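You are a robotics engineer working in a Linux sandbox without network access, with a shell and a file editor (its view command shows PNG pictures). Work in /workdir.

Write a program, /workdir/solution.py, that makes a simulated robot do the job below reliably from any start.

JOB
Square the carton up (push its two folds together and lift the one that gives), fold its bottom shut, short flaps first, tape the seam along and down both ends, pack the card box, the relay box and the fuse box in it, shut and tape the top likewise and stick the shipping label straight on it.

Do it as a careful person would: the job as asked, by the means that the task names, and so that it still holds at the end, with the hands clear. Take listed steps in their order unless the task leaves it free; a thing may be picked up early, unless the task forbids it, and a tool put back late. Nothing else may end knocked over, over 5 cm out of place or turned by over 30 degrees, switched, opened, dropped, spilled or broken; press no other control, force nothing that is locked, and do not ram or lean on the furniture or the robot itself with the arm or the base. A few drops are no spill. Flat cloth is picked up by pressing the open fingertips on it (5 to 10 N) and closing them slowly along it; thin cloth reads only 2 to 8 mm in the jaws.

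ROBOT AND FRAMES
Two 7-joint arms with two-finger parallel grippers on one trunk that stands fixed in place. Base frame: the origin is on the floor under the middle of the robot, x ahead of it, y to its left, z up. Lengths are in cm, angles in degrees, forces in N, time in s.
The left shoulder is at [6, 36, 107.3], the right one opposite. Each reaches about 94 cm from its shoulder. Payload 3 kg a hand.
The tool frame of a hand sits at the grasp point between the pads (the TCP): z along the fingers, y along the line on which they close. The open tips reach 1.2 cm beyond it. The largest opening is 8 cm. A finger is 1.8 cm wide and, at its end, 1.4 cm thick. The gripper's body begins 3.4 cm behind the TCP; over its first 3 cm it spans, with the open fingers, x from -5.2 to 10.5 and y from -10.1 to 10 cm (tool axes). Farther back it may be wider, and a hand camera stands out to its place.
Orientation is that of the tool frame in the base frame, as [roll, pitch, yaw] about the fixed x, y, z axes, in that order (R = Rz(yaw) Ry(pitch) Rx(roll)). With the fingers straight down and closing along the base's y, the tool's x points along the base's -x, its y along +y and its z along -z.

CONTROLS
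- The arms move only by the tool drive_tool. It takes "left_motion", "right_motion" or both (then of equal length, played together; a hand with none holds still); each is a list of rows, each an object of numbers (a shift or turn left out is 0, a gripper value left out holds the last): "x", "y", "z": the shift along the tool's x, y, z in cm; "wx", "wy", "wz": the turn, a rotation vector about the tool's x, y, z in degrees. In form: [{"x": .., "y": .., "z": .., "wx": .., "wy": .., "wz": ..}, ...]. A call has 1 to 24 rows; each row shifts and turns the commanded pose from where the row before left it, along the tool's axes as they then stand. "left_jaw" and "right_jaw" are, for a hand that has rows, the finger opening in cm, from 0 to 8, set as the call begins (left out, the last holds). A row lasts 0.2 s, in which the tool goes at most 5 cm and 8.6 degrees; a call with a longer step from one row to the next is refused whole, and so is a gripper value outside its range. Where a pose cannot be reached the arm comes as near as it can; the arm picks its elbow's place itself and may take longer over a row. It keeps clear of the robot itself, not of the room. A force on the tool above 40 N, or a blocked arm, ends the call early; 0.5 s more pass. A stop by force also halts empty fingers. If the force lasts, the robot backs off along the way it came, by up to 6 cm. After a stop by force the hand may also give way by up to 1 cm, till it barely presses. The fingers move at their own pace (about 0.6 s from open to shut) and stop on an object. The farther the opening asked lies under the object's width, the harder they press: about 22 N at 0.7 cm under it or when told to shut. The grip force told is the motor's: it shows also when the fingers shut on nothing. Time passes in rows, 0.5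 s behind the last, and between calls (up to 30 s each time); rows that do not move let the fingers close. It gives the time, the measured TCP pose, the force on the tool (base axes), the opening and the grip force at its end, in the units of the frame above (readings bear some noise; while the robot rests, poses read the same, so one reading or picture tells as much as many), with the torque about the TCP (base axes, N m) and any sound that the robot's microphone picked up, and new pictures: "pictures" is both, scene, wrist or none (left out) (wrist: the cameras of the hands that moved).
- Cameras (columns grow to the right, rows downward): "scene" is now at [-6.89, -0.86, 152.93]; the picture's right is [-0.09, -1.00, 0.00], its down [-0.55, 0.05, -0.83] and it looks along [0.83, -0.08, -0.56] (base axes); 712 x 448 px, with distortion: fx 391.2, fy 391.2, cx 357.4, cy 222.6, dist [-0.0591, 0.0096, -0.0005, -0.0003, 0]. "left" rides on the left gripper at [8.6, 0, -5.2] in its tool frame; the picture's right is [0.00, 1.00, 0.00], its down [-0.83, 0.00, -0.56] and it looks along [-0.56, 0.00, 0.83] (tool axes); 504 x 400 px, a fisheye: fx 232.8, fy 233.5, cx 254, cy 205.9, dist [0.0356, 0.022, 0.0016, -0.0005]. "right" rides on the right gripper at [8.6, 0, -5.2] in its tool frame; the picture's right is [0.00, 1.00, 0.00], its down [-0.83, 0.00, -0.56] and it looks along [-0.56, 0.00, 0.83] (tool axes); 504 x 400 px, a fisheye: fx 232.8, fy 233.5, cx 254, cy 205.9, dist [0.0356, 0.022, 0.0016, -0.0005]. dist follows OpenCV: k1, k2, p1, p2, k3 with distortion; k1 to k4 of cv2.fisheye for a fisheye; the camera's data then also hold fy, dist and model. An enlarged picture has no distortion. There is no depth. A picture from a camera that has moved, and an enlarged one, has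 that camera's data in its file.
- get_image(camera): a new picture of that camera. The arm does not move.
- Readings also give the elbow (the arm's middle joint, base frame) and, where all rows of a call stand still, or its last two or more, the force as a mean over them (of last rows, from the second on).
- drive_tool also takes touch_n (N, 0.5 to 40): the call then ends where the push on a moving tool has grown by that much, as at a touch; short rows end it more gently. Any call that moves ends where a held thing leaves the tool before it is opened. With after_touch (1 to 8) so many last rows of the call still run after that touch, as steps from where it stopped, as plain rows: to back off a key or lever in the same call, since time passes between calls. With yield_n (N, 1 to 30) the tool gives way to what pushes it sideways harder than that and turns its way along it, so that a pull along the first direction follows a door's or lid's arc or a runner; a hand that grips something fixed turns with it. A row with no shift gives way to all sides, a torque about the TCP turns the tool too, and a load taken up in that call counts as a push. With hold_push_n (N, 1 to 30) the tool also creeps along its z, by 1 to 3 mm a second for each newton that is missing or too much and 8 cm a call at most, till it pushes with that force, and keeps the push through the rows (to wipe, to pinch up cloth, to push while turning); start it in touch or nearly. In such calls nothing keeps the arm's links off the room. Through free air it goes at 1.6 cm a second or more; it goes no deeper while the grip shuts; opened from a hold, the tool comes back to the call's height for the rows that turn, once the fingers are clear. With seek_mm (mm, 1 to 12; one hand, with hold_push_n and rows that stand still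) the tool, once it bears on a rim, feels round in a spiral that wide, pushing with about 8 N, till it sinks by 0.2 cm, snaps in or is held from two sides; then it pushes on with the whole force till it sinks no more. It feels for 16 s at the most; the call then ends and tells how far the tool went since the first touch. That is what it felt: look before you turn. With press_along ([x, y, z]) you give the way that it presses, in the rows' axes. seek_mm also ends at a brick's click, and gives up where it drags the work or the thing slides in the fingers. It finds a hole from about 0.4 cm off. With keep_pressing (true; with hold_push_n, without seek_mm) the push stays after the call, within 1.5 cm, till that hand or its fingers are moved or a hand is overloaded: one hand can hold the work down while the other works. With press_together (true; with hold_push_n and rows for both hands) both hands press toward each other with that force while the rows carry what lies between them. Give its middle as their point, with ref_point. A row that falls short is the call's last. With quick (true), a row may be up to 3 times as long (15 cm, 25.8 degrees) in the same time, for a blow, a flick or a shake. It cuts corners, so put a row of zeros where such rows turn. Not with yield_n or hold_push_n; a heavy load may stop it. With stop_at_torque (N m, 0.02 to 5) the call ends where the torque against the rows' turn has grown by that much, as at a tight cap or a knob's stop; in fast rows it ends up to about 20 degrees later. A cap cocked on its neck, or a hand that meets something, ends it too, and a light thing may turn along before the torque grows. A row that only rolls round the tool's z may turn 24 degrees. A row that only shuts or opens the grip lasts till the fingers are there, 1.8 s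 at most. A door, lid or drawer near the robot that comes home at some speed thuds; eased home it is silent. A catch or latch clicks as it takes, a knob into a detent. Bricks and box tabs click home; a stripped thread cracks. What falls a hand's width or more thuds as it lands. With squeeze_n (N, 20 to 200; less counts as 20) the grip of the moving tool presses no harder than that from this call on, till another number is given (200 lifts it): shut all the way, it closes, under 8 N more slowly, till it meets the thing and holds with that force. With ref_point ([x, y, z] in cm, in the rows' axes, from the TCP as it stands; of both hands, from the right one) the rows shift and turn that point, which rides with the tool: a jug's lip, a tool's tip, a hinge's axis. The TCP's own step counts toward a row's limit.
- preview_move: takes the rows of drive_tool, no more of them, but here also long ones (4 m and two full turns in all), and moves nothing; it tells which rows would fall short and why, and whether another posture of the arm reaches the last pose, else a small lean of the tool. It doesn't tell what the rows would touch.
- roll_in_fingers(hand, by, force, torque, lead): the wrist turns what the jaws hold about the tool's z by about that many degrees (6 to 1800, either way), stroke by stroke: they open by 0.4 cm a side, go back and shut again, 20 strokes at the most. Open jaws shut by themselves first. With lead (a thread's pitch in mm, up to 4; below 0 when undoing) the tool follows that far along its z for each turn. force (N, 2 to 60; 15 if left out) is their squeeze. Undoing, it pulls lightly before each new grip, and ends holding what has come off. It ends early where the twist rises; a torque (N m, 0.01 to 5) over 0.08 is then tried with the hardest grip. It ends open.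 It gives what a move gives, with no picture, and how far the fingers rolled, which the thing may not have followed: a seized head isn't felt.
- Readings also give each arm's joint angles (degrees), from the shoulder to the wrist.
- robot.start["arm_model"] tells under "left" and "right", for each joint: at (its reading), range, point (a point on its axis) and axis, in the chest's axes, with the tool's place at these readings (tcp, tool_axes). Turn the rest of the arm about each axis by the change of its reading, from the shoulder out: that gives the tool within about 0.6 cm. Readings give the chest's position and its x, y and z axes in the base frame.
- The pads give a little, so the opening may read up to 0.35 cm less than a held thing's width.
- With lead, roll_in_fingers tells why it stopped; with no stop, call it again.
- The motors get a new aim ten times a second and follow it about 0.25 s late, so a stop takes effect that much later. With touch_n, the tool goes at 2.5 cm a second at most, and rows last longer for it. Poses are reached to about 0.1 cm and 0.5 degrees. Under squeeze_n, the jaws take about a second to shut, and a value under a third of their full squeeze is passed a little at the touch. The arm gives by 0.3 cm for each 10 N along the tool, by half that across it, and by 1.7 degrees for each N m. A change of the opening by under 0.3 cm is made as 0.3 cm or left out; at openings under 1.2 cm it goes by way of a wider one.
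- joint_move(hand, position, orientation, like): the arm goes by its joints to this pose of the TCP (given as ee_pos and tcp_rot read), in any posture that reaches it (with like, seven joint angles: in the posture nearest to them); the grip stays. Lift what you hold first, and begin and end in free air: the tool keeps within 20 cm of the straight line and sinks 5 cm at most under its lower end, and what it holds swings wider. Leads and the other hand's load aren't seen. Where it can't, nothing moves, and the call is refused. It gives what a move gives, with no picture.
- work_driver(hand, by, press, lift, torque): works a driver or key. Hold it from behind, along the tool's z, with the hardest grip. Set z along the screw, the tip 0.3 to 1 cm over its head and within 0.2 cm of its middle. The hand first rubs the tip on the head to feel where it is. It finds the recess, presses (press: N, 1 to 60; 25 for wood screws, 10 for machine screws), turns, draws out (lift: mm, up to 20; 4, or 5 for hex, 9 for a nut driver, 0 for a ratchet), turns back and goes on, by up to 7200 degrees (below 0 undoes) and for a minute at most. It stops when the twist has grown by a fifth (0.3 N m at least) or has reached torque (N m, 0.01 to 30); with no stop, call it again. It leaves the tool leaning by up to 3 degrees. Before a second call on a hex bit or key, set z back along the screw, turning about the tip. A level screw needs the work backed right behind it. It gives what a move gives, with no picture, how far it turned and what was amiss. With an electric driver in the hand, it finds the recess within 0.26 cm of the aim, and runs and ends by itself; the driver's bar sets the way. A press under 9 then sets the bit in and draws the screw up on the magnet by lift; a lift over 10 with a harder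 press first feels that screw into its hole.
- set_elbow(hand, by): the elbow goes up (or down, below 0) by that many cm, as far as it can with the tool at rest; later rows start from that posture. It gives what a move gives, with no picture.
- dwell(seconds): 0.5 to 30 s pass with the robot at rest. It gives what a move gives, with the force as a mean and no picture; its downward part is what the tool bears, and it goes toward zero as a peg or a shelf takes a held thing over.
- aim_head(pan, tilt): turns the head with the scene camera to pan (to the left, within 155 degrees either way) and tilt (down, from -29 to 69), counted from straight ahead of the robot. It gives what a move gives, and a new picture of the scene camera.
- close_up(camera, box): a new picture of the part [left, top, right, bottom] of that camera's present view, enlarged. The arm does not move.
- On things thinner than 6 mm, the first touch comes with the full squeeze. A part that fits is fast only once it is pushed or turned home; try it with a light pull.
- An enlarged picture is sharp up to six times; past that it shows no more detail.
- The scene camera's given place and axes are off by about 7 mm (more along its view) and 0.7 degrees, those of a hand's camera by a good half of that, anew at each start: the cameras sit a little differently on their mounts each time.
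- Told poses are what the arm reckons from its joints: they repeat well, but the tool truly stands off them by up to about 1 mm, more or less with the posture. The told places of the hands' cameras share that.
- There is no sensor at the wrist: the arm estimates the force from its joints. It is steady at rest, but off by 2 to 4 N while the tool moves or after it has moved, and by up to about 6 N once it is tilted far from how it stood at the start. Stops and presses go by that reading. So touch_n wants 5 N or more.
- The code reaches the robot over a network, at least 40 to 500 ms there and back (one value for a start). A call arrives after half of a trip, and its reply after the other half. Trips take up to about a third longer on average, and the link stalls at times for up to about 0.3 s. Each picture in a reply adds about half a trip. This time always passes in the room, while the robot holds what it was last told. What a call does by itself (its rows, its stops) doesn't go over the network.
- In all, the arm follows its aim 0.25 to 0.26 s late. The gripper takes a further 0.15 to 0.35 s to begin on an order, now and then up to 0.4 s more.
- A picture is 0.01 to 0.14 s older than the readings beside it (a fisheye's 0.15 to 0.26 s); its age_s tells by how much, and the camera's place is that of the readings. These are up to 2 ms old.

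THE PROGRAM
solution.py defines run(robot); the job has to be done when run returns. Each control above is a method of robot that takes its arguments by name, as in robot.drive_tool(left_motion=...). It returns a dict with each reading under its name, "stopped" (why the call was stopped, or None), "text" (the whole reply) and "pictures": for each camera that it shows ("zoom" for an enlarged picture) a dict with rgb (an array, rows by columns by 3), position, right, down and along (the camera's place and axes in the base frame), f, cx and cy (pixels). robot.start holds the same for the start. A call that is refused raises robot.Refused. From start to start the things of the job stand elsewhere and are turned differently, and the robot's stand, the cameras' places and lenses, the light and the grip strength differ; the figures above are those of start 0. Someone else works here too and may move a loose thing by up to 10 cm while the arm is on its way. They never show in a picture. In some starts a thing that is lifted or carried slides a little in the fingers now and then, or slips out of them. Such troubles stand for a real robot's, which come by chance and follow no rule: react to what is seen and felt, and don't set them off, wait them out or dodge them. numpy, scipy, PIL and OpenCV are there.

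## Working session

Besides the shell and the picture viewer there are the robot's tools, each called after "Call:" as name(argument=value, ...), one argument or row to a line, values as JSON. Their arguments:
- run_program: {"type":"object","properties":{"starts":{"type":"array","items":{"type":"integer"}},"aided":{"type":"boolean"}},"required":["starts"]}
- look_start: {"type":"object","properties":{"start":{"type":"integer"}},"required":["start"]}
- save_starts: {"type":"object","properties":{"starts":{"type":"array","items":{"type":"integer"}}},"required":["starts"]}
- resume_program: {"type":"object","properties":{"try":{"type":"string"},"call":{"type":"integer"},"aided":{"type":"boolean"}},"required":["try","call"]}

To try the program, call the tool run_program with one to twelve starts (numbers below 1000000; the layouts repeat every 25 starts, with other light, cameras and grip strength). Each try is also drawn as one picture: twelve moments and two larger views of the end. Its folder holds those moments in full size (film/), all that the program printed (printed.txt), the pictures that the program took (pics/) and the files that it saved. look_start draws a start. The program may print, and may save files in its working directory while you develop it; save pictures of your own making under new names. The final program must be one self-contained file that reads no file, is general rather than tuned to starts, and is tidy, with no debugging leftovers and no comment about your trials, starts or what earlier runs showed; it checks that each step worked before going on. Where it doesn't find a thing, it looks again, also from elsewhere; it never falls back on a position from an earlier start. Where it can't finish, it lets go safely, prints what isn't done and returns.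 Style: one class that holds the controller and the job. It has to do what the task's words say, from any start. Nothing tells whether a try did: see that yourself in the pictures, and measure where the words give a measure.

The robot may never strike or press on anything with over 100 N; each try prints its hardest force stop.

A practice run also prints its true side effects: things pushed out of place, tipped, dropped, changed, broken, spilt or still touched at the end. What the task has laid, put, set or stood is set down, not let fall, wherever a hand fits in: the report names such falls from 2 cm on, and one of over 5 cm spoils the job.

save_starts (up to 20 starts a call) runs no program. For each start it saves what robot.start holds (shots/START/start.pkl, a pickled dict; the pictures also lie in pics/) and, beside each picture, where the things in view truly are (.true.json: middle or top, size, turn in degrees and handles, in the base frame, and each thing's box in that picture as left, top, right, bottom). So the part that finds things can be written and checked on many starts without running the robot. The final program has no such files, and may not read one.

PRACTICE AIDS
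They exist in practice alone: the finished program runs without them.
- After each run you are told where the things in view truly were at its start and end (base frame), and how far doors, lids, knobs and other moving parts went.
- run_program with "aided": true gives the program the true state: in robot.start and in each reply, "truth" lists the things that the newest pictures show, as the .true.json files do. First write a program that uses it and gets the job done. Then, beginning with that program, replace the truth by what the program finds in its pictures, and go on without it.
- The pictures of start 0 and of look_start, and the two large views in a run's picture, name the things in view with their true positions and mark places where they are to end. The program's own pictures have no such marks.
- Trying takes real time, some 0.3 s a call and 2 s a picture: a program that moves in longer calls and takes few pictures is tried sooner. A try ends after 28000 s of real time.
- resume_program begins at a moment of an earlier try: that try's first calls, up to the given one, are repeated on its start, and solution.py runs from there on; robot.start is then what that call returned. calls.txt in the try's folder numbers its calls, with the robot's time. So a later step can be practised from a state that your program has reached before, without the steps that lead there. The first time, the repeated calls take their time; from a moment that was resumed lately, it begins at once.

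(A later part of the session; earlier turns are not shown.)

```bash
cd /workdir; cat src/d_ctl.py src/h_tape.py
```

```text
# ---------------------------------------------------------------- the robot at work

class Packer:
    """Drives the two arms through the job. A step that goes wrong raises RuntimeError."""

    def __init__(self, robot):
        self.robot, self.reading, self.heard = robot, robot.start, ''
        self.aim = {hand: self.pose(hand) for hand in HANDS}
        self.mounts = {camera: np.zeros(6) for camera in (LEFT, RIGHT, 'scene')}
        self.grey, self.head = {}, None
        self.things = {}                # x, y and yaw of what stands on the table
        self.rim = None                 # the height of the carton's upper hinges, once it stands
        self.angles = vec(2, 0, 0, 0, 0)    # the angle between its walls, and those of its upper flaps
        self.front = self.left_edge = self.bench = None

    # ------------------------------------------------------------ moving

    def pose(self, hand):
        turn = Rotation.from_euler('xyz', self.reading[hand + '_tcp_rot'], degrees=True)
        return vec(*self.reading[hand + '_ee_pos']), turn.as_matrix()

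    def force(self, hand):
        return vec(*self.reading[hand + '_ft_force'])

    def moment(self, hand):
        return vec(*self.reading[hand + '_moment'])

    def opening(self, hand):
        return self.reading[hand + '_grip_width']

    def call(self, control, **arguments):
        reply = getattr(self.robot, control)(**arguments)
        if 'left_ee_pos' in reply:
            self.reading = reply
        self.heard += ' '.join(line for line in reply['text'].split('\n') if 'heard:' in line)
        return reply

    def move(self, ways, frame=(0, 0, 0), step=4.0, turn=8.0, jaws=None, touch=None):
        """Takes the hands together through their lists of poses, which are given in frame.

        With touch, a push of that size ends the move. Returns whether the move came to its end.
        """
        tracks = {hand: [self.aim[hand]] for hand in ways}
        for goals in zip(*ways.values()):
            legs = {hand: (tracks[hand][-1], within(frame, goal)) for hand, goal in zip(ways, goals)}
            count = int(max(max(np.linalg.norm(a[0] - b[0]) / step, np.linalg.norm(turn_between(a[1], b[1])) / turn)
                            for a, b in legs.values())) + 1
            for hand, (a, b) in legs.items():
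                tracks[hand] += [between(a, b, (i + 1) / count) for i in range(count)]
        for first in range(0, len(tracks[hand]) - 1, 24):
            arguments = {} if touch is None else {'touch_n': touch}
            for hand, track in tracks.items():
                part = track[first:first + 25]
                rows = [map(float, (*(b[0] - a[0]) @ a[1], *turn_between(a[1], b[1]))) for a, b in zip(part, part[1:])]
                arguments[hand + '_motion'] = [dict(zip(('x', 'y', 'z', 'wx', 'wy', 'wz'), row)) for row in rows]
                if jaws is not None:
                    arguments[hand + '_jaw'] = float(jaws)
                self.aim[hand] = part[-1]
            stopped = self.call('drive_tool', **arguments)['stopped']
            for hand in tracks:
                lag = np.linalg.norm(self.aim[hand][0] - self.pose(hand)[0]) - 0.06 * np.linalg.norm(self.force(hand))
                if stopped or lag > 0.5 or f'{hand} hand out of reach' in self.reading['text']:
                    self.aim[hand] = self.pose(hand)
                if lag > 3 and not stopped:
                    raise RuntimeError(f'the {hand} hand fell short')
            if stopped and touch is None:
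                raise RuntimeError(stopped)
            if stopped:
                return False
        return True

    def together(self, way, **options):
        return self.move({hand: way(hand) for hand in HANDS}, **options)

    def lift(self, hand, by, **options):
        return self.move({hand: [raised(self.aim[hand], by)]}, **options)

    def grip(self, hand, opening):
        self.move({hand: [self.aim[hand]] * 3}, jaws=opening)

    def aloft(self, hand, pose):
        """The pose lifted clear of all that is on the table, and drawn in as far as the arm's reach needs."""
        ceiling = max(100, skeleton(self.carton(vec(0, 0, 0)))[:, 2].max() + 9)
        place = vec(*pose[0][:2], max(pose[0][2], ceiling))
        while stretch(hand, (place, pose[1])) > 0.98:
            place -= unit(from_shoulder(hand, place) * (1, 1, 0))
        return place, pose[1]

    def reach(self, hand, pose, jaws=None):
        """Goes up, over by the joints into the arm's usual posture, and down to the pose."""
        up, over = self.aloft(hand, self.aim[hand]), self.aloft(hand, pose)
        if up[0][2] > self.aim[hand][0][2] + 0.5:
            self.move({hand: [up]})
        posture = (-SIDE[hand] * bearing(hand, over[0]), 0, 0, 115, 0, 60, wrist_angle(hand, over))
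        self.call('joint_move', hand=hand, position=over[0].tolist(), like=[float(angle) for angle in posture],
                  orientation=Rotation.from_matrix(over[1]).as_euler('xyz', degrees=True).tolist())
        self.aim[hand] = over
        if self.reading['stopped']:
            self.aim[hand] = self.pose(hand)
            raise RuntimeError(self.reading['stopped'])
        if jaws is not None or np.linalg.norm(over[0] - pose[0]) > 0.1:
            self.move({hand: [pose]}, jaws=jaws)

    def visit(self, hand, spot):
        pose = self.aloft(hand, (vec(*spot[:3]), rz(spot[3]) @ DOWN))
        if np.linalg.norm(pose[0] - self.aim[hand][0]) > 1:
            self.reach(hand, pose)

    def park(self, *hands):
        for hand in hands or HANDS:
            self.visit(hand, PARK[hand])

    def press(self, hands, pose, frame, way, force, most):
        """Moves each hand on by pose(hand, depth) till they meet the force along way(hand). Returns that depth."""
        def pressing():
            return -np.mean([self.force(hand) @ rz(frame[2]) @ way(hand) for hand in hands])

        depth, goal = 0.0, pressing() + force
        while depth < most:
            self.move({hand: [pose(hand, depth)] for hand in hands}, frame, step=0.6)
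            if pressing() > goal - 1:
                return depth
            depth += np.clip((goal - pressing()) / 25, 0.1, 0.6)
        raise RuntimeError('the carton is not where it was seen')

    def close_in(self, pose, frame, force, most):
        return self.press(HANDS, pose, frame, lambda hand: vec(0, -SIDE[hand], 0), force, most)

    # ------------------------------------------------------------ looking

    def view(self, picture, camera):
        axes = np.column_stack([picture['right'], picture['down'], picture['along']])
        image = cv2.GaussianBlur(np.float32(picture['rgb']), (0, 0), 0.7)
        if camera in HANDS:     # leave out the lens's dark rim and the fingers
            row, column = np.indices(image.shape[:2])
            image[(np.hypot(column - picture['cx'], row - picture['cy']) > 255) | (row > 262)] = np.nan
        view = dict(picture, camera=camera, axes=Rotation.from_matrix(axes).as_matrix(), image=image)
        if camera not in self.grey:
            self.grey[camera] = np.float32(table_grey(view, self.mounts))
        image /= self.grey[camera]
        return view

    def look(self, hand):
        self.call('dwell', seconds=0.5)
        return self.view(self.call('get_image', camera=hand)['pictures'][hand], hand)

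    def zoom(self, points):
        """An enlarged picture from the head that shows the points."""
        spots = np.column_stack(pixels(self.head, self.mounts, np.array(points, float)))
        box = np.clip([spots.min(0) - 12, spots.max(0) + 12], 0, self.head['rgb'].shape[1::-1])
        return self.view(self.call('close_up', camera='scene', box=[int(b) for b in box.flat])['pictures']['zoom'], 'scene')

    def carton(self, pose):
        """The carton's parts in its present shape. Five angles after x, y and yaw stand for another shape."""
        corner, *flaps = pose[3:] if len(pose) > 3 else self.angles
        return standing_carton(pose, self.rim, corner, flaps) if self.rim else lying_carton(pose, corner)

    def shapes(self, name, pose):
        return [(self.carton(pose), 'brown')] if name == 'carton' else shapes_of(name, pose)

    def bulk(self, *but):
        """The parts of everything on the table but the named things."""
        models = {'carton': self.carton, 'label': feeder_parts, 'gun': gun_parts}
        parts = [models[name](pose) if name in models else box_parts(name, pose)
                 for name, pose in self.things.items() if name not in but]
        return np.vstack([np.zeros((0, 3, 4)), *parts])

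    def settle(self, name, views, guess):
        """Fits a thing's pose to the views, starting from a guess. Returns whether it is there."""
        if name == 'carton' and self.rim:
            guess = (*guess, *self.angles)
        pose, share = refine(views, self.mounts, lambda trial: self.shapes(name, trial), guess,
                             (3, 3, 15, 2, 4, 4, 4, 4)[:len(guess)], (1.5, 0.6, 0.3), self.bulk(name))
        if share > 0.55:
            self.things[name] = pose[:3]
        return share > 0.55

    def locate(self, name, view):
        *zone, yaws = ZONES[name]
        if name == 'carton' and name in self.things:
            yaws = np.add(yaws, self.things[name][2])
        pose, score = search(view, self.mounts, lambda trial: self.shapes(name, trial), zone, yaws, self.bulk(name))
        return score > 0.3 and self.settle(name, [view], pose)

    def find(self, name):
        """Looks for a thing with the head: where it was, then all round. Failing that, the hands look."""
        self.park()
        if name in self.things:
            view = self.zoom(np.vstack([skeleton(parts) for parts, _ in self.shapes(name, self.things[name])]))
            if self.settle(name, [view], self.things[name]):
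                return
        reach = skeleton(self.shapes(name, vec(0, 0, 0))[0][0])
        corners = [reach + (x, y, 0) for x, y in itertools.product(*ZONES[name][:2])]
        if self.locate(name, self.zoom(np.vstack(corners))):
            return
        for hand, spots in LOOKOUTS.items():
            found = any(self.visit(hand, spot) or self.locate(name, self.look(hand)) for spot in spots)
            self.park(hand)
            if found:
                return
        raise RuntimeError(f'the {name} is not to be seen')

    def stayed(self, name, *hands):
        """A last look from the hands before they close in. Returns False if the thing is elsewhere by now."""
        before, aims = self.things[name], dict(self.aim)
        seen = self.settle(name, [self.look(hand) for hand in hands], before)
        if not seen:
            self.find(name)
        shift = self.things[name] - before
        same = np.hypot(*shift[:2]) < 1.2 and abs(wrap(shift[2])) < 6
        if same and not seen:
            for hand in hands:
                self.reach(hand, aims[hand])
        return same

    def approach(self, name, poses, jaws):
        """Brings the hands to their poses in a thing's frame, anew if it has been moved. Returns that frame."""
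        for _ in range(4):
            for hand, pose in poses.items():
                self.reach(hand, within(self.things[name], pose), jaws)
            if self.stayed(name, *poses):
                return self.things[name]
        raise RuntimeError(f'the {name} does not stay in its place')

    def expect(self, *flaps):
        """Checks that each flap has left its old place and shows at its new angle."""
        old, self.angles = self.angles, vec(90, *flaps)
        self.find('carton')
        before, after = self.carton((*self.things['carton'], *old)), self.carton(self.things['carton'])
        view = self.zoom(skeleton(np.vstack([before, after])))
        for parts, others, there in ((before, after, False), (after, before, True)):
            for part in parts:
                points = np.vstack([skeleton(part[None] * (size, size, size, 1)) for size in (0.3, 0.55, 0.8)])
                points = points[~pierced(grown(others, 0.5), eye_of(view, self.mounts)[0], points)]
                if len(points) > 12:
                    brown = np.nanmean(likeness(colours_at(view, self.mounts, points[None]), 'brown'))
                    if brown < 0.6 if there else brown > 0.9:
                        raise RuntimeError('a flap is not as it should be')

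    def calibrate(self):
        """Learns how the cameras sit on their mounts from seven views of the flat carton."""
        def mounts(numbers):
            return dict(self.mounts, left=numbers[:6], right=numbers[6:12])

        self.park()
        self.head = self.view(self.call('aim_head', pan=-14, tilt=42)['pictures']['scene'], 'scene')
        views = []
        for hand, spots in LOOKOUTS.items():
            for spot in spots:
                self.visit(hand, spot)
                views.append(self.look(hand))
            self.park(hand)
        *zone, yaws = ZONES['carton']
        pose, _ = max((search(view, self.mounts, lambda trial: self.shapes('carton', trial), zone, yaws)
                       for view in views[::3]), key=lambda result: result[1])
        numbers, share = refine(views, mounts, lambda trial: self.shapes('carton', trial[12:]),
                                (*np.zeros(12), *pose), (*[0.25] * 12, 5, 5, 10), (2, 0.8, 0.4))
        flat = self.shapes('carton', numbers[12:])
        head, head_share = refine([self.zoom(skeleton(flat[0][0]))], lambda trial: {'scene': trial}, lambda _: flat,
                                  np.zeros(6), (0.4, 0.4, 0.7, 0.6, 0.6, 0.6), (6, 3, 1, 0.4))
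        if min(share, head_share) < 0.85:
            raise RuntimeError('the pictures of the flat carton do not agree')
        self.mounts, self.things['carton'] = dict(mounts(numbers), scene=head), numbers[12:]

    def survey(self):
        """Finds the table's front and left edges and all things, and chooses the place of work."""
        self.calibrate()
        profile = np.nanmedian(colours_at(self.head, self.mounts, floor_plan((49, -12), (140, 350), 0.1))[..., 1], 1)
        self.front = 49 + 0.1 * np.argmax(profile[:-6] - profile[6:])
        profile = np.nanmedian(colours_at(self.head, self.mounts, floor_plan((60, 24), (300, 280), 0.1))[..., 1], 0)
        self.left_edge = 23.3 + 0.1 * np.argmin(profile)
        self.bench = vec(min(self.front + 12.8, 68), -20, -6)
        for name in list(ZONES)[1:]:
            self.find(name)


    # ------------------------------------------------------------ taping

    def grip_gun(self, grasp):
        gun = self.approach('gun', {RIGHT: (grasp[0] + (-4, 0, 11), grasp[1])}, 5)
        self.move({RIGHT: [raised(grasp, 4)]}, gun, step=2)
        if self.move({RIGHT: [grasp]}, gun, step=1, touch=10):
            self.grip(RIGHT, 0)
        if abs(self.opening(RIGHT) - 2.2) > 0.4:
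            raise RuntimeError('the gun is not in the hand')

    def slide_gun(self, goal):
        self.grip_gun(on_handle(-10))
        self.move({RIGHT: [on_handle(-10)]}, goal, step=0.7)
        self.things['gun'] = goal
        self.grip(RIGHT, 5)
        self.lift(RIGHT, 11, step=2)

    def tape(self):
        """Fetches the gun, tapes the seam and lays the gun back."""
        self.park(LEFT)
        for _ in range(3):
            handle = within(self.things['gun'], on_handle())
            excess = 70 * (stretch(RIGHT, handle) - 0.99)
            if excess > 0.7:
                self.slide_gun(self.things['gun'] - excess * unit(from_shoulder(RIGHT, handle[0]) * (1, 1, 0)))
        self.grip_gun(on_handle())
        self.lift(RIGHT, 14, step=2)
        ready = within(moved(self.bench, 0, -18), taping(-3, self.rim + 11, 0))
        self.move({RIGHT: [ready]})
        self.lay_tape()
        self.move({RIGHT: [ready, within(self.things['gun'], raised(on_handle(), 14))]})
        self.move({RIGHT: [raised(on_handle(), 3)]}, self.things['gun'], step=2.5)
        self.move({RIGHT: [on_handle()]}, self.things['gun'], step=0.7, touch=10)
        self.grip(RIGHT, 5)
        self.lift(RIGHT, 11, step=2)
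        self.expect(90, 90, 90, 90)

    def lay_tape(self):
        """Rolls the tape up the far wall, along the seam and down the near wall, and cuts it there."""
        def roll(*stations, twist=0, step=0.8):
            self.heard = ''
            self.move({RIGHT: [taping(x, top + z, lean, twist, slid) for x, z, lean in stations]}, carton, step, 4)

        def astride(z):
            return tip_at(vec(-7.7, 0, top + z), rz(-35) @ ry(-32) @ DOWN, 0.9)

        def aside(z):
            return tip_at(vec(4, 5.8, top + z), leaning(LEFT, 35), 0.9)

        top, end, slid = self.rim + 0.2, HALF_L + BOARD + 1.2, 0.0
        self.reach(LEFT, within(self.things['carton'], astride(9)), 8)
        self.settle('carton', [self.look(LEFT)], self.things['carton'])
        carton = self.things['carton']
        self.move({LEFT: [astride(-0.4)]}, carton, step=1)
        roll((4, 11, 0), (end + 1, 6, 13), step=3)
        roll((end + 1, -6, 13), (end, -6, 13), step=1.5)
        self.gun()
        for twist in (7, 10, 13):
            roll((end, -6, 13), twist=twist)
            roll((end, -0.7, 13), twist=twist, step=0.5)
            if 'rip' in self.heard:
                break
        else:
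            raise RuntimeError('the tape does not take')
        roll((end + 0.3, -0.7, 13), (end + 0.3, 1.2, 8), (end - 1, 2.2, 0), (end - 2.7, 2.2, 0))
        self.gun()
        slid = 0.9 - self.press([RIGHT], lambda _, depth: taping(end - 2.7, top + 1.8 - depth, 0), carton, lambda _: -UP, 9, 2)
        print('slid', slid)
        roll((end - 2.1, 0.9, 0), (2.5, 0.9, 0))
        self.move({LEFT: [astride(4), (vec(-7, 12, top + 8), rz(-55) @ ry(-32) @ DOWN), aside(5)]}, carton)
        self.move({LEFT: [aside(-0.5)]}, carton, step=1, jaws=6)
        roll((-4, 0.9, 0), (2 - end, 0.9, 10))
        roll(*[(1.5 - end, 1.6, lean) for lean in (15, 30, 45, 60, 75)], (-end - 0.4, 1, 85), (-end - 0.4, -1, 85), step=2)
        self.gun()
        x = -end - 0.4 + self.press([RIGHT], lambda _, depth: taping(depth - end - 0.4, top - 1, 85, 0, slid), carton,
                                    lambda _: vec(1, 0, 0), 8, 2.5)
        print('near', x + end)
        roll((x, -6.4, 85), step=0.5)
        self.gun()
        for lean in (70, 55, 48, 43, 38, 33, 28):
            roll((x, -6.4, lean), step=1.5)
            if 'snap' in self.heard:
                break
        print('cut', lean, self.heard)
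        roll((-15.5, -6.4, lean), (-18, -4, lean), (-20, 8, lean), step=2)
        self.move({LEFT: [aside(10)]}, carton, step=2)
        self.park(LEFT)
```

```bash
cd /workdir; cat src/e_box.py src/f_erect.py src/g_fold.py src/i_pack.py src/z_run.py
```

```text
    # ------------------------------------------------------------ handling the boxes

    def room(self, poses, opening, *but):
        """The least gap between a hand in these poses and the things."""
        others = self.bulk(*but)
        return min(gap(hand_parts(pose, opening), others) for pose in poses)

    def free_opening(self, hand, name, pose, grasp, room):
        """The widest opening with which the hand has room for this grasp of the box at pose, or None."""
        target, width = within(pose, grasp), BOXES[name][1]
        if reachable(hand, target) and reachable(hand, raised(target, 11)):
            for opening in (8, width + 2, width + 0.9):
                if self.room([raised(target, z) for z in (0, 3, 6)], opening, name) >= room:
                    return opening
        return None

    def grasps(self, name):
        """Grasps of a box in its own frame, from the plainest on."""
        length, _, height = BOXES[name]
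        options = itertools.product((0, 1, -1, 2, -2, 3, -3), (0, 16, -16, 30, -30, 42), (0, 180))
        for shift, pitch, flip in sorted(options, key=lambda o: abs(o[0]) + abs(o[1]) / 12):
            yield vec(shift * (length / 2 - 1.5) / 3, 0, TABLE + height - 0.7), rz(flip) @ DOWN @ ry(pitch)

    def free_spots(self, name, wanted):
        """Wanted places for a box that leave room for the fingers, from the handiest on."""
        now, others, size = self.things[name], self.bulk(name), vec(*BOXES[name])
        spots = [vec(x, y, now[2] + wrap(yaw - now[2], 180)) for x in np.arange(self.front + 3, 90, 1.5)
                 for y in np.arange(self.left_edge - 3, -2, -1.5) for yaw in (0, 45, 90, 135)]
        for spot in sorted(spots, key=lambda s: np.hypot(*(s - now)[:2]) + abs(s[2] - now[2]) / 30 + max(s[0] - 70, 0)):
            x, y, _ = abs(rz(spot[2])) @ size / 2
            if spot[0] - x > self.front - 1 and spot[1] + y < self.left_edge:
                if gap(on_table([cuboid(UP, size / 2 + (0, 1.5, 0))], spot), others) > 1.2 and wanted(name, spot):
                    yield spot

    def plan_shift(self, names, wanted):
        """The easiest way to take one of the boxes to a spot where it is wanted: hand, box, grasp, opening, spot."""
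        spots = {name: list(itertools.islice(self.free_spots(name, wanted), 150)) for name in names}
        for room, hand, name in itertools.product((0.8, 0.2), HANDS, names):
            now = self.things[name]
            for grasp in self.grasps(name):
                opening = self.free_opening(hand, name, now, grasp, room)
                for spot in spots[name] if opening else ():
                    twist = wrist_angle(hand, within(spot, grasp)) - wrist_angle(hand, within(now, grasp))
                    if abs(twist) < 150 and self.free_opening(hand, name, spot, grasp, 0.6):
                        return hand, name, grasp, opening, spot
        raise RuntimeError(f'there is no way to move the {names[0]}')

    def take(self, hand, name, grasp, opening):
        """Closes the hand on a box. Returns False, with the hand clear, if the box has been moved."""
        self.reach(hand, raised(within(self.things[name], grasp), 11), opening)
        if not self.stayed(name, hand):
            return False
        target, width = within(self.things[name], grasp), BOXES[name][1]
        self.move({hand: [raised(target, 5.5)]}, step=2.5)
        if self.move({hand: [target]}, step=1, touch=8):
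            self.grip(hand, width - 1)
            if abs(self.opening(hand) - width) < 0.5:
                return True
            self.grip(hand, opening)
        self.lift(hand, 11)
        self.find(name)
        return False

    def carry(self, hand, name, grasp, spot):
        """Carries the held box to the spot, no higher than the things on the way ask for, and sets it down."""
        now, others, width = self.things[name], self.bulk(name), BOXES[name][1]
        stations = np.linspace(now, spot, int(np.hypot(*(spot - now)[:2]) / 2 + abs(spot[2] - now[2]) / 15) + 2)
        way = [within(station, grasp) for station in stations]
        for height in (1.5, 4.6, 9, 20):
            if (min(gap(placed(box_parts(name, station), height * UP, np.eye(3)), others) for station in stations) > 0.7
                    and self.room([raised(pose, height) for pose in way], width, name) > 0.4):
                break
        self.move({hand: [raised(pose, height) for pose in way] + [raised(way[-1], 1.5)]}, step=2.5)
        self.move({hand: [raised(way[-1], -0.1)]}, step=0.8, touch=8)
        self.things[name] = spot
        self.grip(hand, width + 0.9)
        self.lift(hand, 11, step=2.5)

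    def shift(self, names, wanted):
        """Moves those of the boxes that aren't where they are wanted(name, pose)."""
        for _ in range(3 * len(names) + 2):
            astray = [name for name in names if not wanted(name, self.things[name])]
            if not astray:
                return
            hand, name, grasp, opening, spot = self.plan_shift(astray, wanted)
            self.park(RIGHT if hand == LEFT else LEFT)
            if self.take(hand, name, grasp, opening):
                self.carry(hand, name, grasp, spot)
                self.stayed(name, hand)
        raise RuntimeError('a box does not stay where it is needed')

    # ------------------------------------------------------------ erecting the carton

    def flat_goal(self):
        return vec(self.front + 8.5, -16, 0)

    def out_of_the_way(self, name, pose):
        """Whether a box leaves room for the carton and for the left hand that works on it."""
        goal = self.flat_goal()
        lane = on_table([cuboid((0, 18, 2), (4, 9, 2)), cuboid((1, 0, 2), (14, 18, 2))], goal)
        fold = on_table([cuboid((-3, HALF_L, 2), (11, 1.5, 2))], self.things['carton'])
        return gap(box_parts(name, pose), np.vstack([lane, fold])) > 1.5

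    def slide_flat(self):
        """Clamps the flat carton between the closed fingertips and slides it within easy reach."""
        def fingertips(hand, inward, z=TABLE + 0.3):
            return at_fold(hand, offset, inward + BOARD * (abs(offset) > HALF_H), z)

        def merit(x, hand):
            poses = [within(flat, at_fold(hand, x, -1, TABLE + 0.3)) for flat in (self.things['carton'], goal)]
            return min(self.room(poses, 0, 'carton'), 1) - abs(x) / 20 - 50 * max(stretch(hand, poses[0]) - 0.99, 0)

        goal = self.flat_goal()
        offset = max((0, -3, 3, -8, 8, -11), key=lambda x: min(merit(x, hand) for hand in HANDS))
        for hand in HANDS:
            self.reach(hand, within(self.things['carton'], fingertips(hand, -1, TABLE + 11)), 0)
        if not self.stayed('carton', *HANDS):
            return
        flat = self.things['carton']
        self.together(lambda hand: [fingertips(hand, -1, TABLE + 4)], frame=flat, step=2.5)
        if self.together(lambda hand: [fingertips(hand, -1)], frame=flat, step=1, touch=8):
            inward = self.close_in(fingertips, flat, 10, 1.5)
            way = np.linspace(flat, goal, 8)
            self.together(lambda hand: [within(station, fingertips(hand, inward)) for station in way], step=1.2, turn=3)
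            self.together(lambda hand: [fingertips(hand, -1)], frame=goal, step=1)
            self.things['carton'] = goal
        self.together(lambda hand: [raised(self.aim[hand], 11)], step=2.5)

    def prepare_flat(self):
        """Makes room, brings the flat carton to its place and leaves the hands over its folds."""
        for _ in range(6):
            self.shift(list(BOXES), self.out_of_the_way)
            if (abs(self.things['carton'] - self.flat_goal()) > (1.5, 2, 4)).any():
                self.slide_flat()
                continue
            for hand in HANDS:
                self.reach(hand, within(self.things['carton'], at_fold(hand, 0, -1, TABLE + 11)), 5)
            if self.stayed('carton', *HANDS):
                return
        raise RuntimeError('the flat carton does not come to its place')

    def square_up(self):
        """Pushes the two folds together, lifts the right one, which gives, and swings it over the top."""
        def low(hand, inward):
            return at_fold(hand, 0, inward, TABLE + (0.3 if hand == LEFT else 0.8))

        def swung(hand, angle):
            if hand == LEFT:
                tilt, back = np.interp(angle, (45, 75), (8, 20)), np.interp(angle, (30, 60, 88, 102), (0, 0.4, 0.8, 13))
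                return at_fold(hand, 0, -back, TABLE + 0.3 + 0.015 * tilt + np.interp(angle, (88, 102), (0, 5)), tilt)
            radius = 2 * HALF_W - np.interp(angle, (22, 45, 80, 100), (0, 0.3, 0.3, 0.6))
            return at_fold(hand, 0, 2 * HALF_W - radius * cos(angle) - BOARD * sin(angle),
                           TABLE + BOARD * (1 - cos(angle)) + radius * sin(angle))

        for push in (24, 28, 32):
            self.prepare_flat()
            flat = self.things['carton']
            self.together(lambda hand: [raised(low(hand, -1), 4)], frame=flat, step=2.5)
            if not self.together(lambda hand: [low(hand, -1)], frame=flat, step=1, touch=8):
                raise RuntimeError('something lies beside the folds')
            self.close_in(low, flat, push, 3)
            self.lift(RIGHT, 3, step=0.3)
            self.together(lambda hand: [swung(hand, angle) for angle in range(18, 103, 7)], frame=flat, step=1.2)
            # Folded card springs back: bend it on to its stop, then let it come back slowly.
            self.move({RIGHT: [swung(RIGHT, angle) for angle in (109, 116, 123)]}, flat, step=1.2)
            self.move({RIGHT: [swung(RIGHT, angle) for angle in (130, 137, 144)]}, flat, step=0.5, touch=12)
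            self.move({RIGHT: [swung(RIGHT, angle) for angle in range(123, 66, -7)]}, flat, step=0.5, touch=10)
            self.lift(RIGHT, 6, step=1.5)
            self.park()
            view = self.zoom(skeleton(lying_carton(flat, 60)))
            numbers, share = refine([view], self.mounts, lambda trial: [(lying_carton(trial, trial[3]), 'brown')],
                                    (*flat, 75), (3, 3, 10, 20), (3, 1.2, 0.5), self.bulk('carton'))
            if share > 0.6 and numbers[3] > 58:
                self.things['carton'], self.angles[0] = numbers[:3], numbers[3]
                return
            self.find('carton')
        raise RuntimeError('the carton does not open')

    def hands_beside(self, pose, jaws, margin):
        """Brings both hands to pose(hand, inward) in the carton's frame, a little short of its walls."""
        for _ in range(4):
            carton = self.things['carton']
            for hand in HANDS:
                self.reach(hand, self.aloft(hand, (within(carton, pose(hand, -9))[0], leaning(hand, 0))), jaws)
            if self.stayed('carton', *HANDS):
                carton = self.things['carton']
                self.together(lambda hand: [raised(pose(hand, -margin - 1), 16), raised(pose(hand, -margin), 6)], frame=carton)
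                if self.together(lambda hand: [pose(hand, -margin)], frame=carton, step=1, touch=10):
                    return carton
                self.together(lambda hand: [raised(self.aim[hand], 16)], step=2)
        raise RuntimeError('the hands do not get beside the carton')

    def stand_up(self):
        """Squeezes the tube square between both hands and stands it on its top flaps."""
        def held(hand, inward, z=TABLE + 11.2, roll=-90, y=-11.2 * cos(self.angles[0]) / sin(self.angles[0])):
            return sideways(hand, vec(0, y, z), roll, HALF_L + BOARD - inward)

        tube = self.hands_beside(held, np.interp(self.angles[0], (60, 72), (4, 7)), 4)
        inward = self.close_in(held, tube, 11, 2.5)
        self.together(lambda hand: [held(hand, inward, TABLE + 15)], frame=tube, step=1)
        goal = vec(min(self.front + 12.8, 70.5) + 2.35, self.bench[1], 0)
        rolls = [(TABLE + 22, roll) for roll in range(-90, 1, 15)] + [(TABLE + 15.5, 0)]
        self.together(lambda hand: [held(hand, inward, z, roll, 0) for z, roll in rolls], frame=goal, step=2, turn=6)
        self.together(lambda hand: [held(hand, inward, TABLE + 13.5, 0, 0)], frame=goal, step=0.4)
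        self.together(lambda hand: [held(hand, -3, TABLE + 13.5, 0, 0)], frame=goal, step=0.7)
        self.things['carton'], self.rim, self.angles[0] = moved(goal, -2.35, 0, 90), BOTTOM_RIM, 90
        self.together(lambda hand: [held(hand, -8, TABLE + 34, 0, 0)], frame=goal)
        self.find('carton')


    # ------------------------------------------------------------ folding the bottom

    def fold_short_flaps(self):
        """Folds both short flaps far past flat with the inner fingers, since they spring back by nearly half."""
        def fork(hand, inward, up):
            place = vec(SIDE[hand] * (HALF_L + 5.5 - inward), 0, BOTTOM_RIM - BOARD + up + TIP)
            return place, rz(-90) @ DOWN

        carton = self.approach('carton', {hand: fork(hand, -5, 14) for hand in HANDS}, 8)
        for way in (((-3, 6.5), (2, 6), (3, 3.5), (3.3, -3.6), (2, -3.6)), ((3.3, -3.6), (3.3, 5), (0, 14))):
            self.together(lambda hand: [fork(hand, *station) for station in way], frame=carton, step=1)
        self.expect(0, 90, 0, 90)

    def spin(self):
        """Turns the carton by a long flap till its seam points away from the robot."""
        grasp = vec(0, -HALF_W - BOARD / 2, BOTTOM_RIM + FLAP - 1.3), DOWN
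        carton = self.approach('carton', {RIGHT: raised(grasp, 6)}, 4)
        self.move({RIGHT: [grasp]}, carton, step=1.5)
        self.grip(RIGHT, 0)
        self.move({RIGHT: [within(station, grasp) for station in np.linspace(carton, self.bench, 18)]}, turn=6)
        self.things['carton'] = self.bench
        self.grip(RIGHT, 4)
        self.lift(RIGHT, 6)
        self.find('carton')
        if (abs(self.things['carton'] - self.bench) > (2, 3, 8)).any():
            raise RuntimeError('the carton has not followed the hand')

    def fold_long_flaps(self):
        """Presses both long flaps flat, so that they stay about half shut."""
        def pushing(hand, angle):
            return on_flap(hand, BOTTOM_RIM, angle, 35, 0, 5.5)

        carton = self.approach('carton', {hand: raised(pushing(hand, -50), 10) for hand in HANDS}, 6)
        for angles in (range(-50, 96, 13), (95,), range(80, -11, -15)):
            self.together(lambda hand: [pushing(hand, angle) for angle in angles], frame=carton, step=1.5)
        self.expect(45, 90, 45, 90)

    # ------------------------------------------------------------ packing

    def turn_over(self):
        """Takes the carton by its long walls and rolls it upright."""
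        def held(hand, inward, x=2.5, z=TABLE + 12, roll=-180):
            return sideways(hand, vec(x, 0, z), roll, HALF_W + BOARD - inward, 8)

        carton = self.hands_beside(held, 7, 2.5)
        inward = self.close_in(held, carton, 12, 2.5)
        self.together(lambda hand: [held(hand, inward, z=TABLE + 21)], frame=carton, step=2)
        rolls = [(TABLE + 22, roll) for roll in range(-180, 1, 15)] + [(TABLE + 9, 0)]
        self.together(lambda hand: [held(hand, inward, -2.5, z, roll) for z, roll in rolls], frame=self.bench, step=2, turn=6)
        self.together(lambda hand: [held(hand, inward, -2.5, TABLE + 7, 0)], frame=self.bench, step=0.4)
        self.together(lambda hand: [held(hand, -3, -2.5, TABLE + 7, 0)], frame=self.bench, step=0.7)
        self.things['carton'], self.rim, self.angles = self.bench, TOP_RIM, vec(90, 0, 0, 0, 0)
        self.together(lambda hand: [held(hand, -7, -2.5, TABLE + 28, 0)], frame=self.bench)
        self.find('carton')

    def spread_flaps(self):
        """Bends the long top flaps outward, to make room for the hand."""
        def hooked(hand, y, z, tilt):
            return beside(hand, 0, y, TOP_RIM + z, tilt)

        carton = self.approach('carton', {hand: hooked(hand, 14, 17, 20) for hand in HANDS}, 4)
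        for way in (((6.5, 11.7, 15), (6.5, 6.2, 15), (10, 6.2, 10), (13, 4.7, 10), (14.5, 1.7, 10), (14.5, 0, 10)),
                    ((14.5, 5, 10), (16, 14, 10))):
            self.together(lambda hand: [hooked(hand, *station) for station in way], frame=carton, step=2)
        self.expect(-45, 0, -45, 0)
    # ------------------------------------------------------------ the whole job

    def steps(self):
        return [('find the things', self.survey), ('square the carton up', self.square_up),
                ('stand it upside down', self.stand_up), ('fold the short bottom flaps', self.fold_short_flaps),
                ('turn the carton lengthwise', self.spin), ('fold the long bottom flaps', self.fold_long_flaps),
                ('tape the bottom', self.tape), ('turn the carton upright', self.turn_over),
                ('open its top', self.spread_flaps)]

    def work(self):
        for what, step in self.steps():
            step()


def run(robot):
    Packer(robot).work()
```

```bash
cd /workdir; cat dev/hook.py dev/build.py dev/x_tape.py
```

```text
# ================= dev hook
AT = {}
import copy, pickle, base64, zlib, time, traceback, sys
np.set_printoptions(precision=2, suppress=True, linewidth=200)
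_refine, _search = refine, search
def refine(views, *a, **k):
    r = _refine(views, *a, **k); f = sys._getframe(1)
    print('   fit', f.f_locals.get('name', f.f_code.co_name), '+'.join(v['camera'][0] for v in views), r[0][-4:] if len(r[0]) > 8 else r[0].round(1), '%.2f' % r[1], DEV.err(f.f_locals.get('name'), r[0]))
    mounts = a[0](r[0]) if callable(a[0]) else a[0]; hidden = a[5] if len(a) > 5 else ()
    for j, v in enumerate(views):
        im = np.ascontiguousarray(v['rgb'][..., ::-1])
        for parts, colour in a[1](r[0]):
            eye, axes = eye_of(v, mounts); number, place, axis = edge_points(parts, 0.5); pts = points_of(parts, number, place)
            nrm = unit(np.cross(parts[number, :, axis], pts - eye)); A, B = (pierced(parts, eye, pts + sd * 0.01 * nrm) for sd in (1, -1))
            for P, col in ((pts[A != B], (0, 0, 255)), (points_of(parts, *outline(v, mounts, parts, colour, 0.3, hidden)[:2]), (0, 255, 0))):
                for u, w in zip(*pixels(v, mounts, P)): cv2.circle(im, (int(np.clip(u, -9, 9999)), int(np.clip(w, -9, 9999))), 1, col, -1)
        cv2.imwrite('fit%03d_%d.jpg' % (DEV.calls, j), im)
    return r
def search(*a, **k):
    r = _search(*a, **k); print('   search', r[0], '%.2f' % r[1]); return r
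class Dev(Packer):
    calls = 0; T = {}
    def call(self, control, **a):
        try: r = super().call(control, **a)
        except self.robot.Refused as e:
            print('REFUSED', control, e); raise
        self.calls += 1; AT[self.calls] = copy.deepcopy({k: self.__dict__[k] for k in self.__dict__ if k not in ('robot', 'reading', 'head', 'heard')})
        if control == 'joint_move': AT[self.calls]['aim'][a['hand']] = self.pose(a['hand'])
        for t in r.get('truth') or []: self.T[t['name']] = t
        f = sys._getframe(1); chain = []
        while f:
            if f.f_locals.get('self') is self and f.f_code.co_name not in ('move', 'together', 'work', 'call', '<lambda>', '<genexpr>'): chain.append('%s:%d' % (f.f_code.co_name, f.f_lineno))
            f = f.f_back
        lines = [l[:230] for l in r['text'].split('\n') if any(k in l for k in ('out of reach', 'leant', 'heard', 'would meet', 'stopped in', 'left the'))]
        if control in ('drive_tool', 'joint_move'):
            hs = [h for h in HANDS if h + '_motion' in a or a.get('hand') == h]
            LOG.write('%d %s %s %s\n' % (self.calls, control[0], '<'.join(chain[:3]), ' | '.join('%s %s F%s M%s w%.2f' % (h[0], self.pose(h)[0].round(1), self.force(h).round(0), r[h + '_moment'], self.opening(h)) for h in hs)) + ''.join('      > %s\n' % l for l in lines)); LOG.flush()
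        if r['stopped'] or any('heard' not in l for l in lines): print('  #%d' % self.calls, '<'.join(chain[:2]), r['stopped'] and r['stopped'][:110] or lines)
        return r
    def err(self, name, p):
        t = self.T.get({'gun': 'red tape gun', 'label': 'shipping label'}.get(name, name))
        if not t or len(p) not in (3, 8): return ''
        p = p[:3]
        c, yaw = vec(*t['centre']), t['yaw'] + 90 * (name == 'label')
        if name == 'carton':
            if not self.rim: yaw += 90
            else:
                c = c + 8.67 * min((rz(yaw + 90)[:, 0], rz(yaw - 90)[:, 0]), key=lambda d: np.hypot(*(c + 8.67 * d - p)[:2]))
        return 'err %s' % vec(*(p - c)[:2], wrap(p[2] - yaw, 180)).round(1)
    def show(self, tag='', cam='scene'):
        self.T.clear(); self.call('get_image', camera=cam); t = self.T.get('carton', {})
        print(tag, ' | '.join('%s F%s' % (self.pose(h)[0].round(1), self.force(h).round(0)) for h in HANDS), self.flaps(), t.get('centre'), t.get('yaw'))
    def flaps(self):
        return ' '.join('%s=%.0f' % (''.join(w[0] for w in n.split()[1:3]), t['now']) for n, t in sorted(self.T.items(), key=lambda i: i[0].split()[-2:]) if 'now' in t)
    def work(self):
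        first = 0
        if STATE:
            state = pickle.loads(zlib.decompress(base64.b64decode(STATE))); first = state.pop('stage')
            if 'form' in state:
                f = state.pop('form'); state['rim'], state['angles'] = (None, vec(f[1], 0, 0, 0, 0)) if len(f) == 2 else (f[1], vec(90, *f[2]))
            self.__dict__.update(state)
        for i, (what, step) in list(enumerate(self.steps()))[first:LAST] if EXP is None else [(first, ('exp', lambda: EXP(self)))]:
            t0 = time.time()
            try: self.perform(step) if hasattr(self, 'perform') else step()
            except Exception as e:
                print('FAILED', what, repr(e)[:200], [(f.name, f.lineno) for f in traceback.extract_tb(e.__traceback__)][-4:]); self.call('get_image', camera='scene'); print(self.flaps()); return
            print('== %d %s: call %d t %.0f real %.0f' % (i, what, self.calls, self.reading.get('clock', 0), time.time() - t0), self.flaps())
            state = {k: v for k, v in self.__dict__.items() if k not in ('robot', 'reading')}
            state.update(stage=i + 1, head={k: (v[..., :0] if k == 'rgb' else v) for k, v in self.head.items() if k != 'image'})
            pickle.dump(state, open('state%d.pkl' % (i + 1), 'wb'))
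def run(robot):
    global DEV, LOG
    LOG = open('log.txt', 'w'); DEV = Dev(robot); DEV.work()
    pickle.dump((AT, {k: (v[..., :0] if k == 'rgb' else v) for k, v in DEV.head.items() if k != 'image'}), open('at.pkl', 'wb'))
EXP = None
_likeness = likeness
def likeness(rgb, colour):
    r = _likeness(rgb, colour); f = sys._getframe(1)
    if f.f_code.co_name == 'expect': print('   flap', f.f_locals['there'], r.size, '%.2f' % np.nanmean(r))
    return r
def _gun(self):
    self.T.clear(); self.call('get_image', camera='scene'); t = self.T.get('red tape gun')
    p, R = self.pose(RIGHT); G = R @ (ry(-22) @ DOWN).T
    if t: print('   gun centre off', (vec(*t['centre']) - p) @ G + HANDLE, 'handle', (vec(*t['handles'][0]) - p) @ G + HANDLE - (-9.35, -1.68, 0))
Dev.gun = _gun
#!/usr/bin/env python3
# build.py final | dev [LAST] [RUN STAGE] | exp RUN CALL < snippet (defines EXP(self))
import sys,glob,pickle,zlib,base64,os
src=''.join(open(f).read() for f in sorted(glob.glob('/workdir/src/*.py'))); a=sys.argv
enc=lambda st:base64.b64encode(zlib.compress(pickle.dumps(st))).decode()
run=lambda n:sorted(glob.glob(f'/workdir/runs/{n}*'))[0]
if a[1]=='exp':
    d=run(a[2]); n=int(a[3])
    if os.path.exists(d+'/at.pkl'): at,head=pickle.load(open(d+'/at.pkl','rb')); st=dict(at[n],head=head,stage=0)
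    else: st=pickle.load(open(d+'/state1.pkl','rb')); st['calls']=n; del st['aim']
    src+=open('/workdir/dev/hook.py').read()+f'LAST=99\nSTATE={enc(st)!r}\n'+sys.stdin.read(); print('resume',os.path.basename(d),'call',n)
elif a[1]=='dev':
    last=int(a[2]) if len(a)>2 else 99; s=''
    if len(a)>3:
        d=run(a[3]); st=pickle.load(open(f'{d}/state{a[4]}.pkl','rb')); s=enc(st); print('resume',os.path.basename(d),'call',st['calls'])
    src+=open('/workdir/dev/hook.py').read()+f'LAST={last}\nSTATE={s!r}\n'
open('/workdir/solution.py','w').write(src); compile(src,'s','exec'); print(src.count('\n'),'lines')
def tools(self, beta):
    carton = self.things['carton']; top = self.rim + .2; held = [HANDLE, ry(-beta) @ DOWN]
    def roll(*st, step=.8, quiet=False, yaw=0):
        self.heard = ''
        self.move({RIGHT: [taping(x, top + z, lean, held) for x, z, lean in st]}, moved(carton, yaw=yaw), step=step, turn=4)
        if not quiet or self.heard: print(np.round(st[-1], 2), self.force(RIGHT).round(0), self.moment(RIGHT)[1], self.opening(RIGHT), self.heard)
    def gun():
        self.T.clear(); self.call('get_image', camera='scene'); t = self.T.get('red tape gun')
        p, R = self.pose(RIGHT); G = R @ held[1].T
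        if t: c = vec(*t['centre']); print('   gun centre off', (c - p) @ G + HANDLE, 'handle', (vec(*t['handles'][0]) - p) @ G + HANDLE)
    def away():
        self.move({RIGHT: [within(moved(self.bench, 0, -18), taping(-3, self.rim + 11, 0, held))]})
    def snap():
        return self.zoom(skeleton(self.carton(carton)))
    return carton, top, held, roll, gun, away, snap
```

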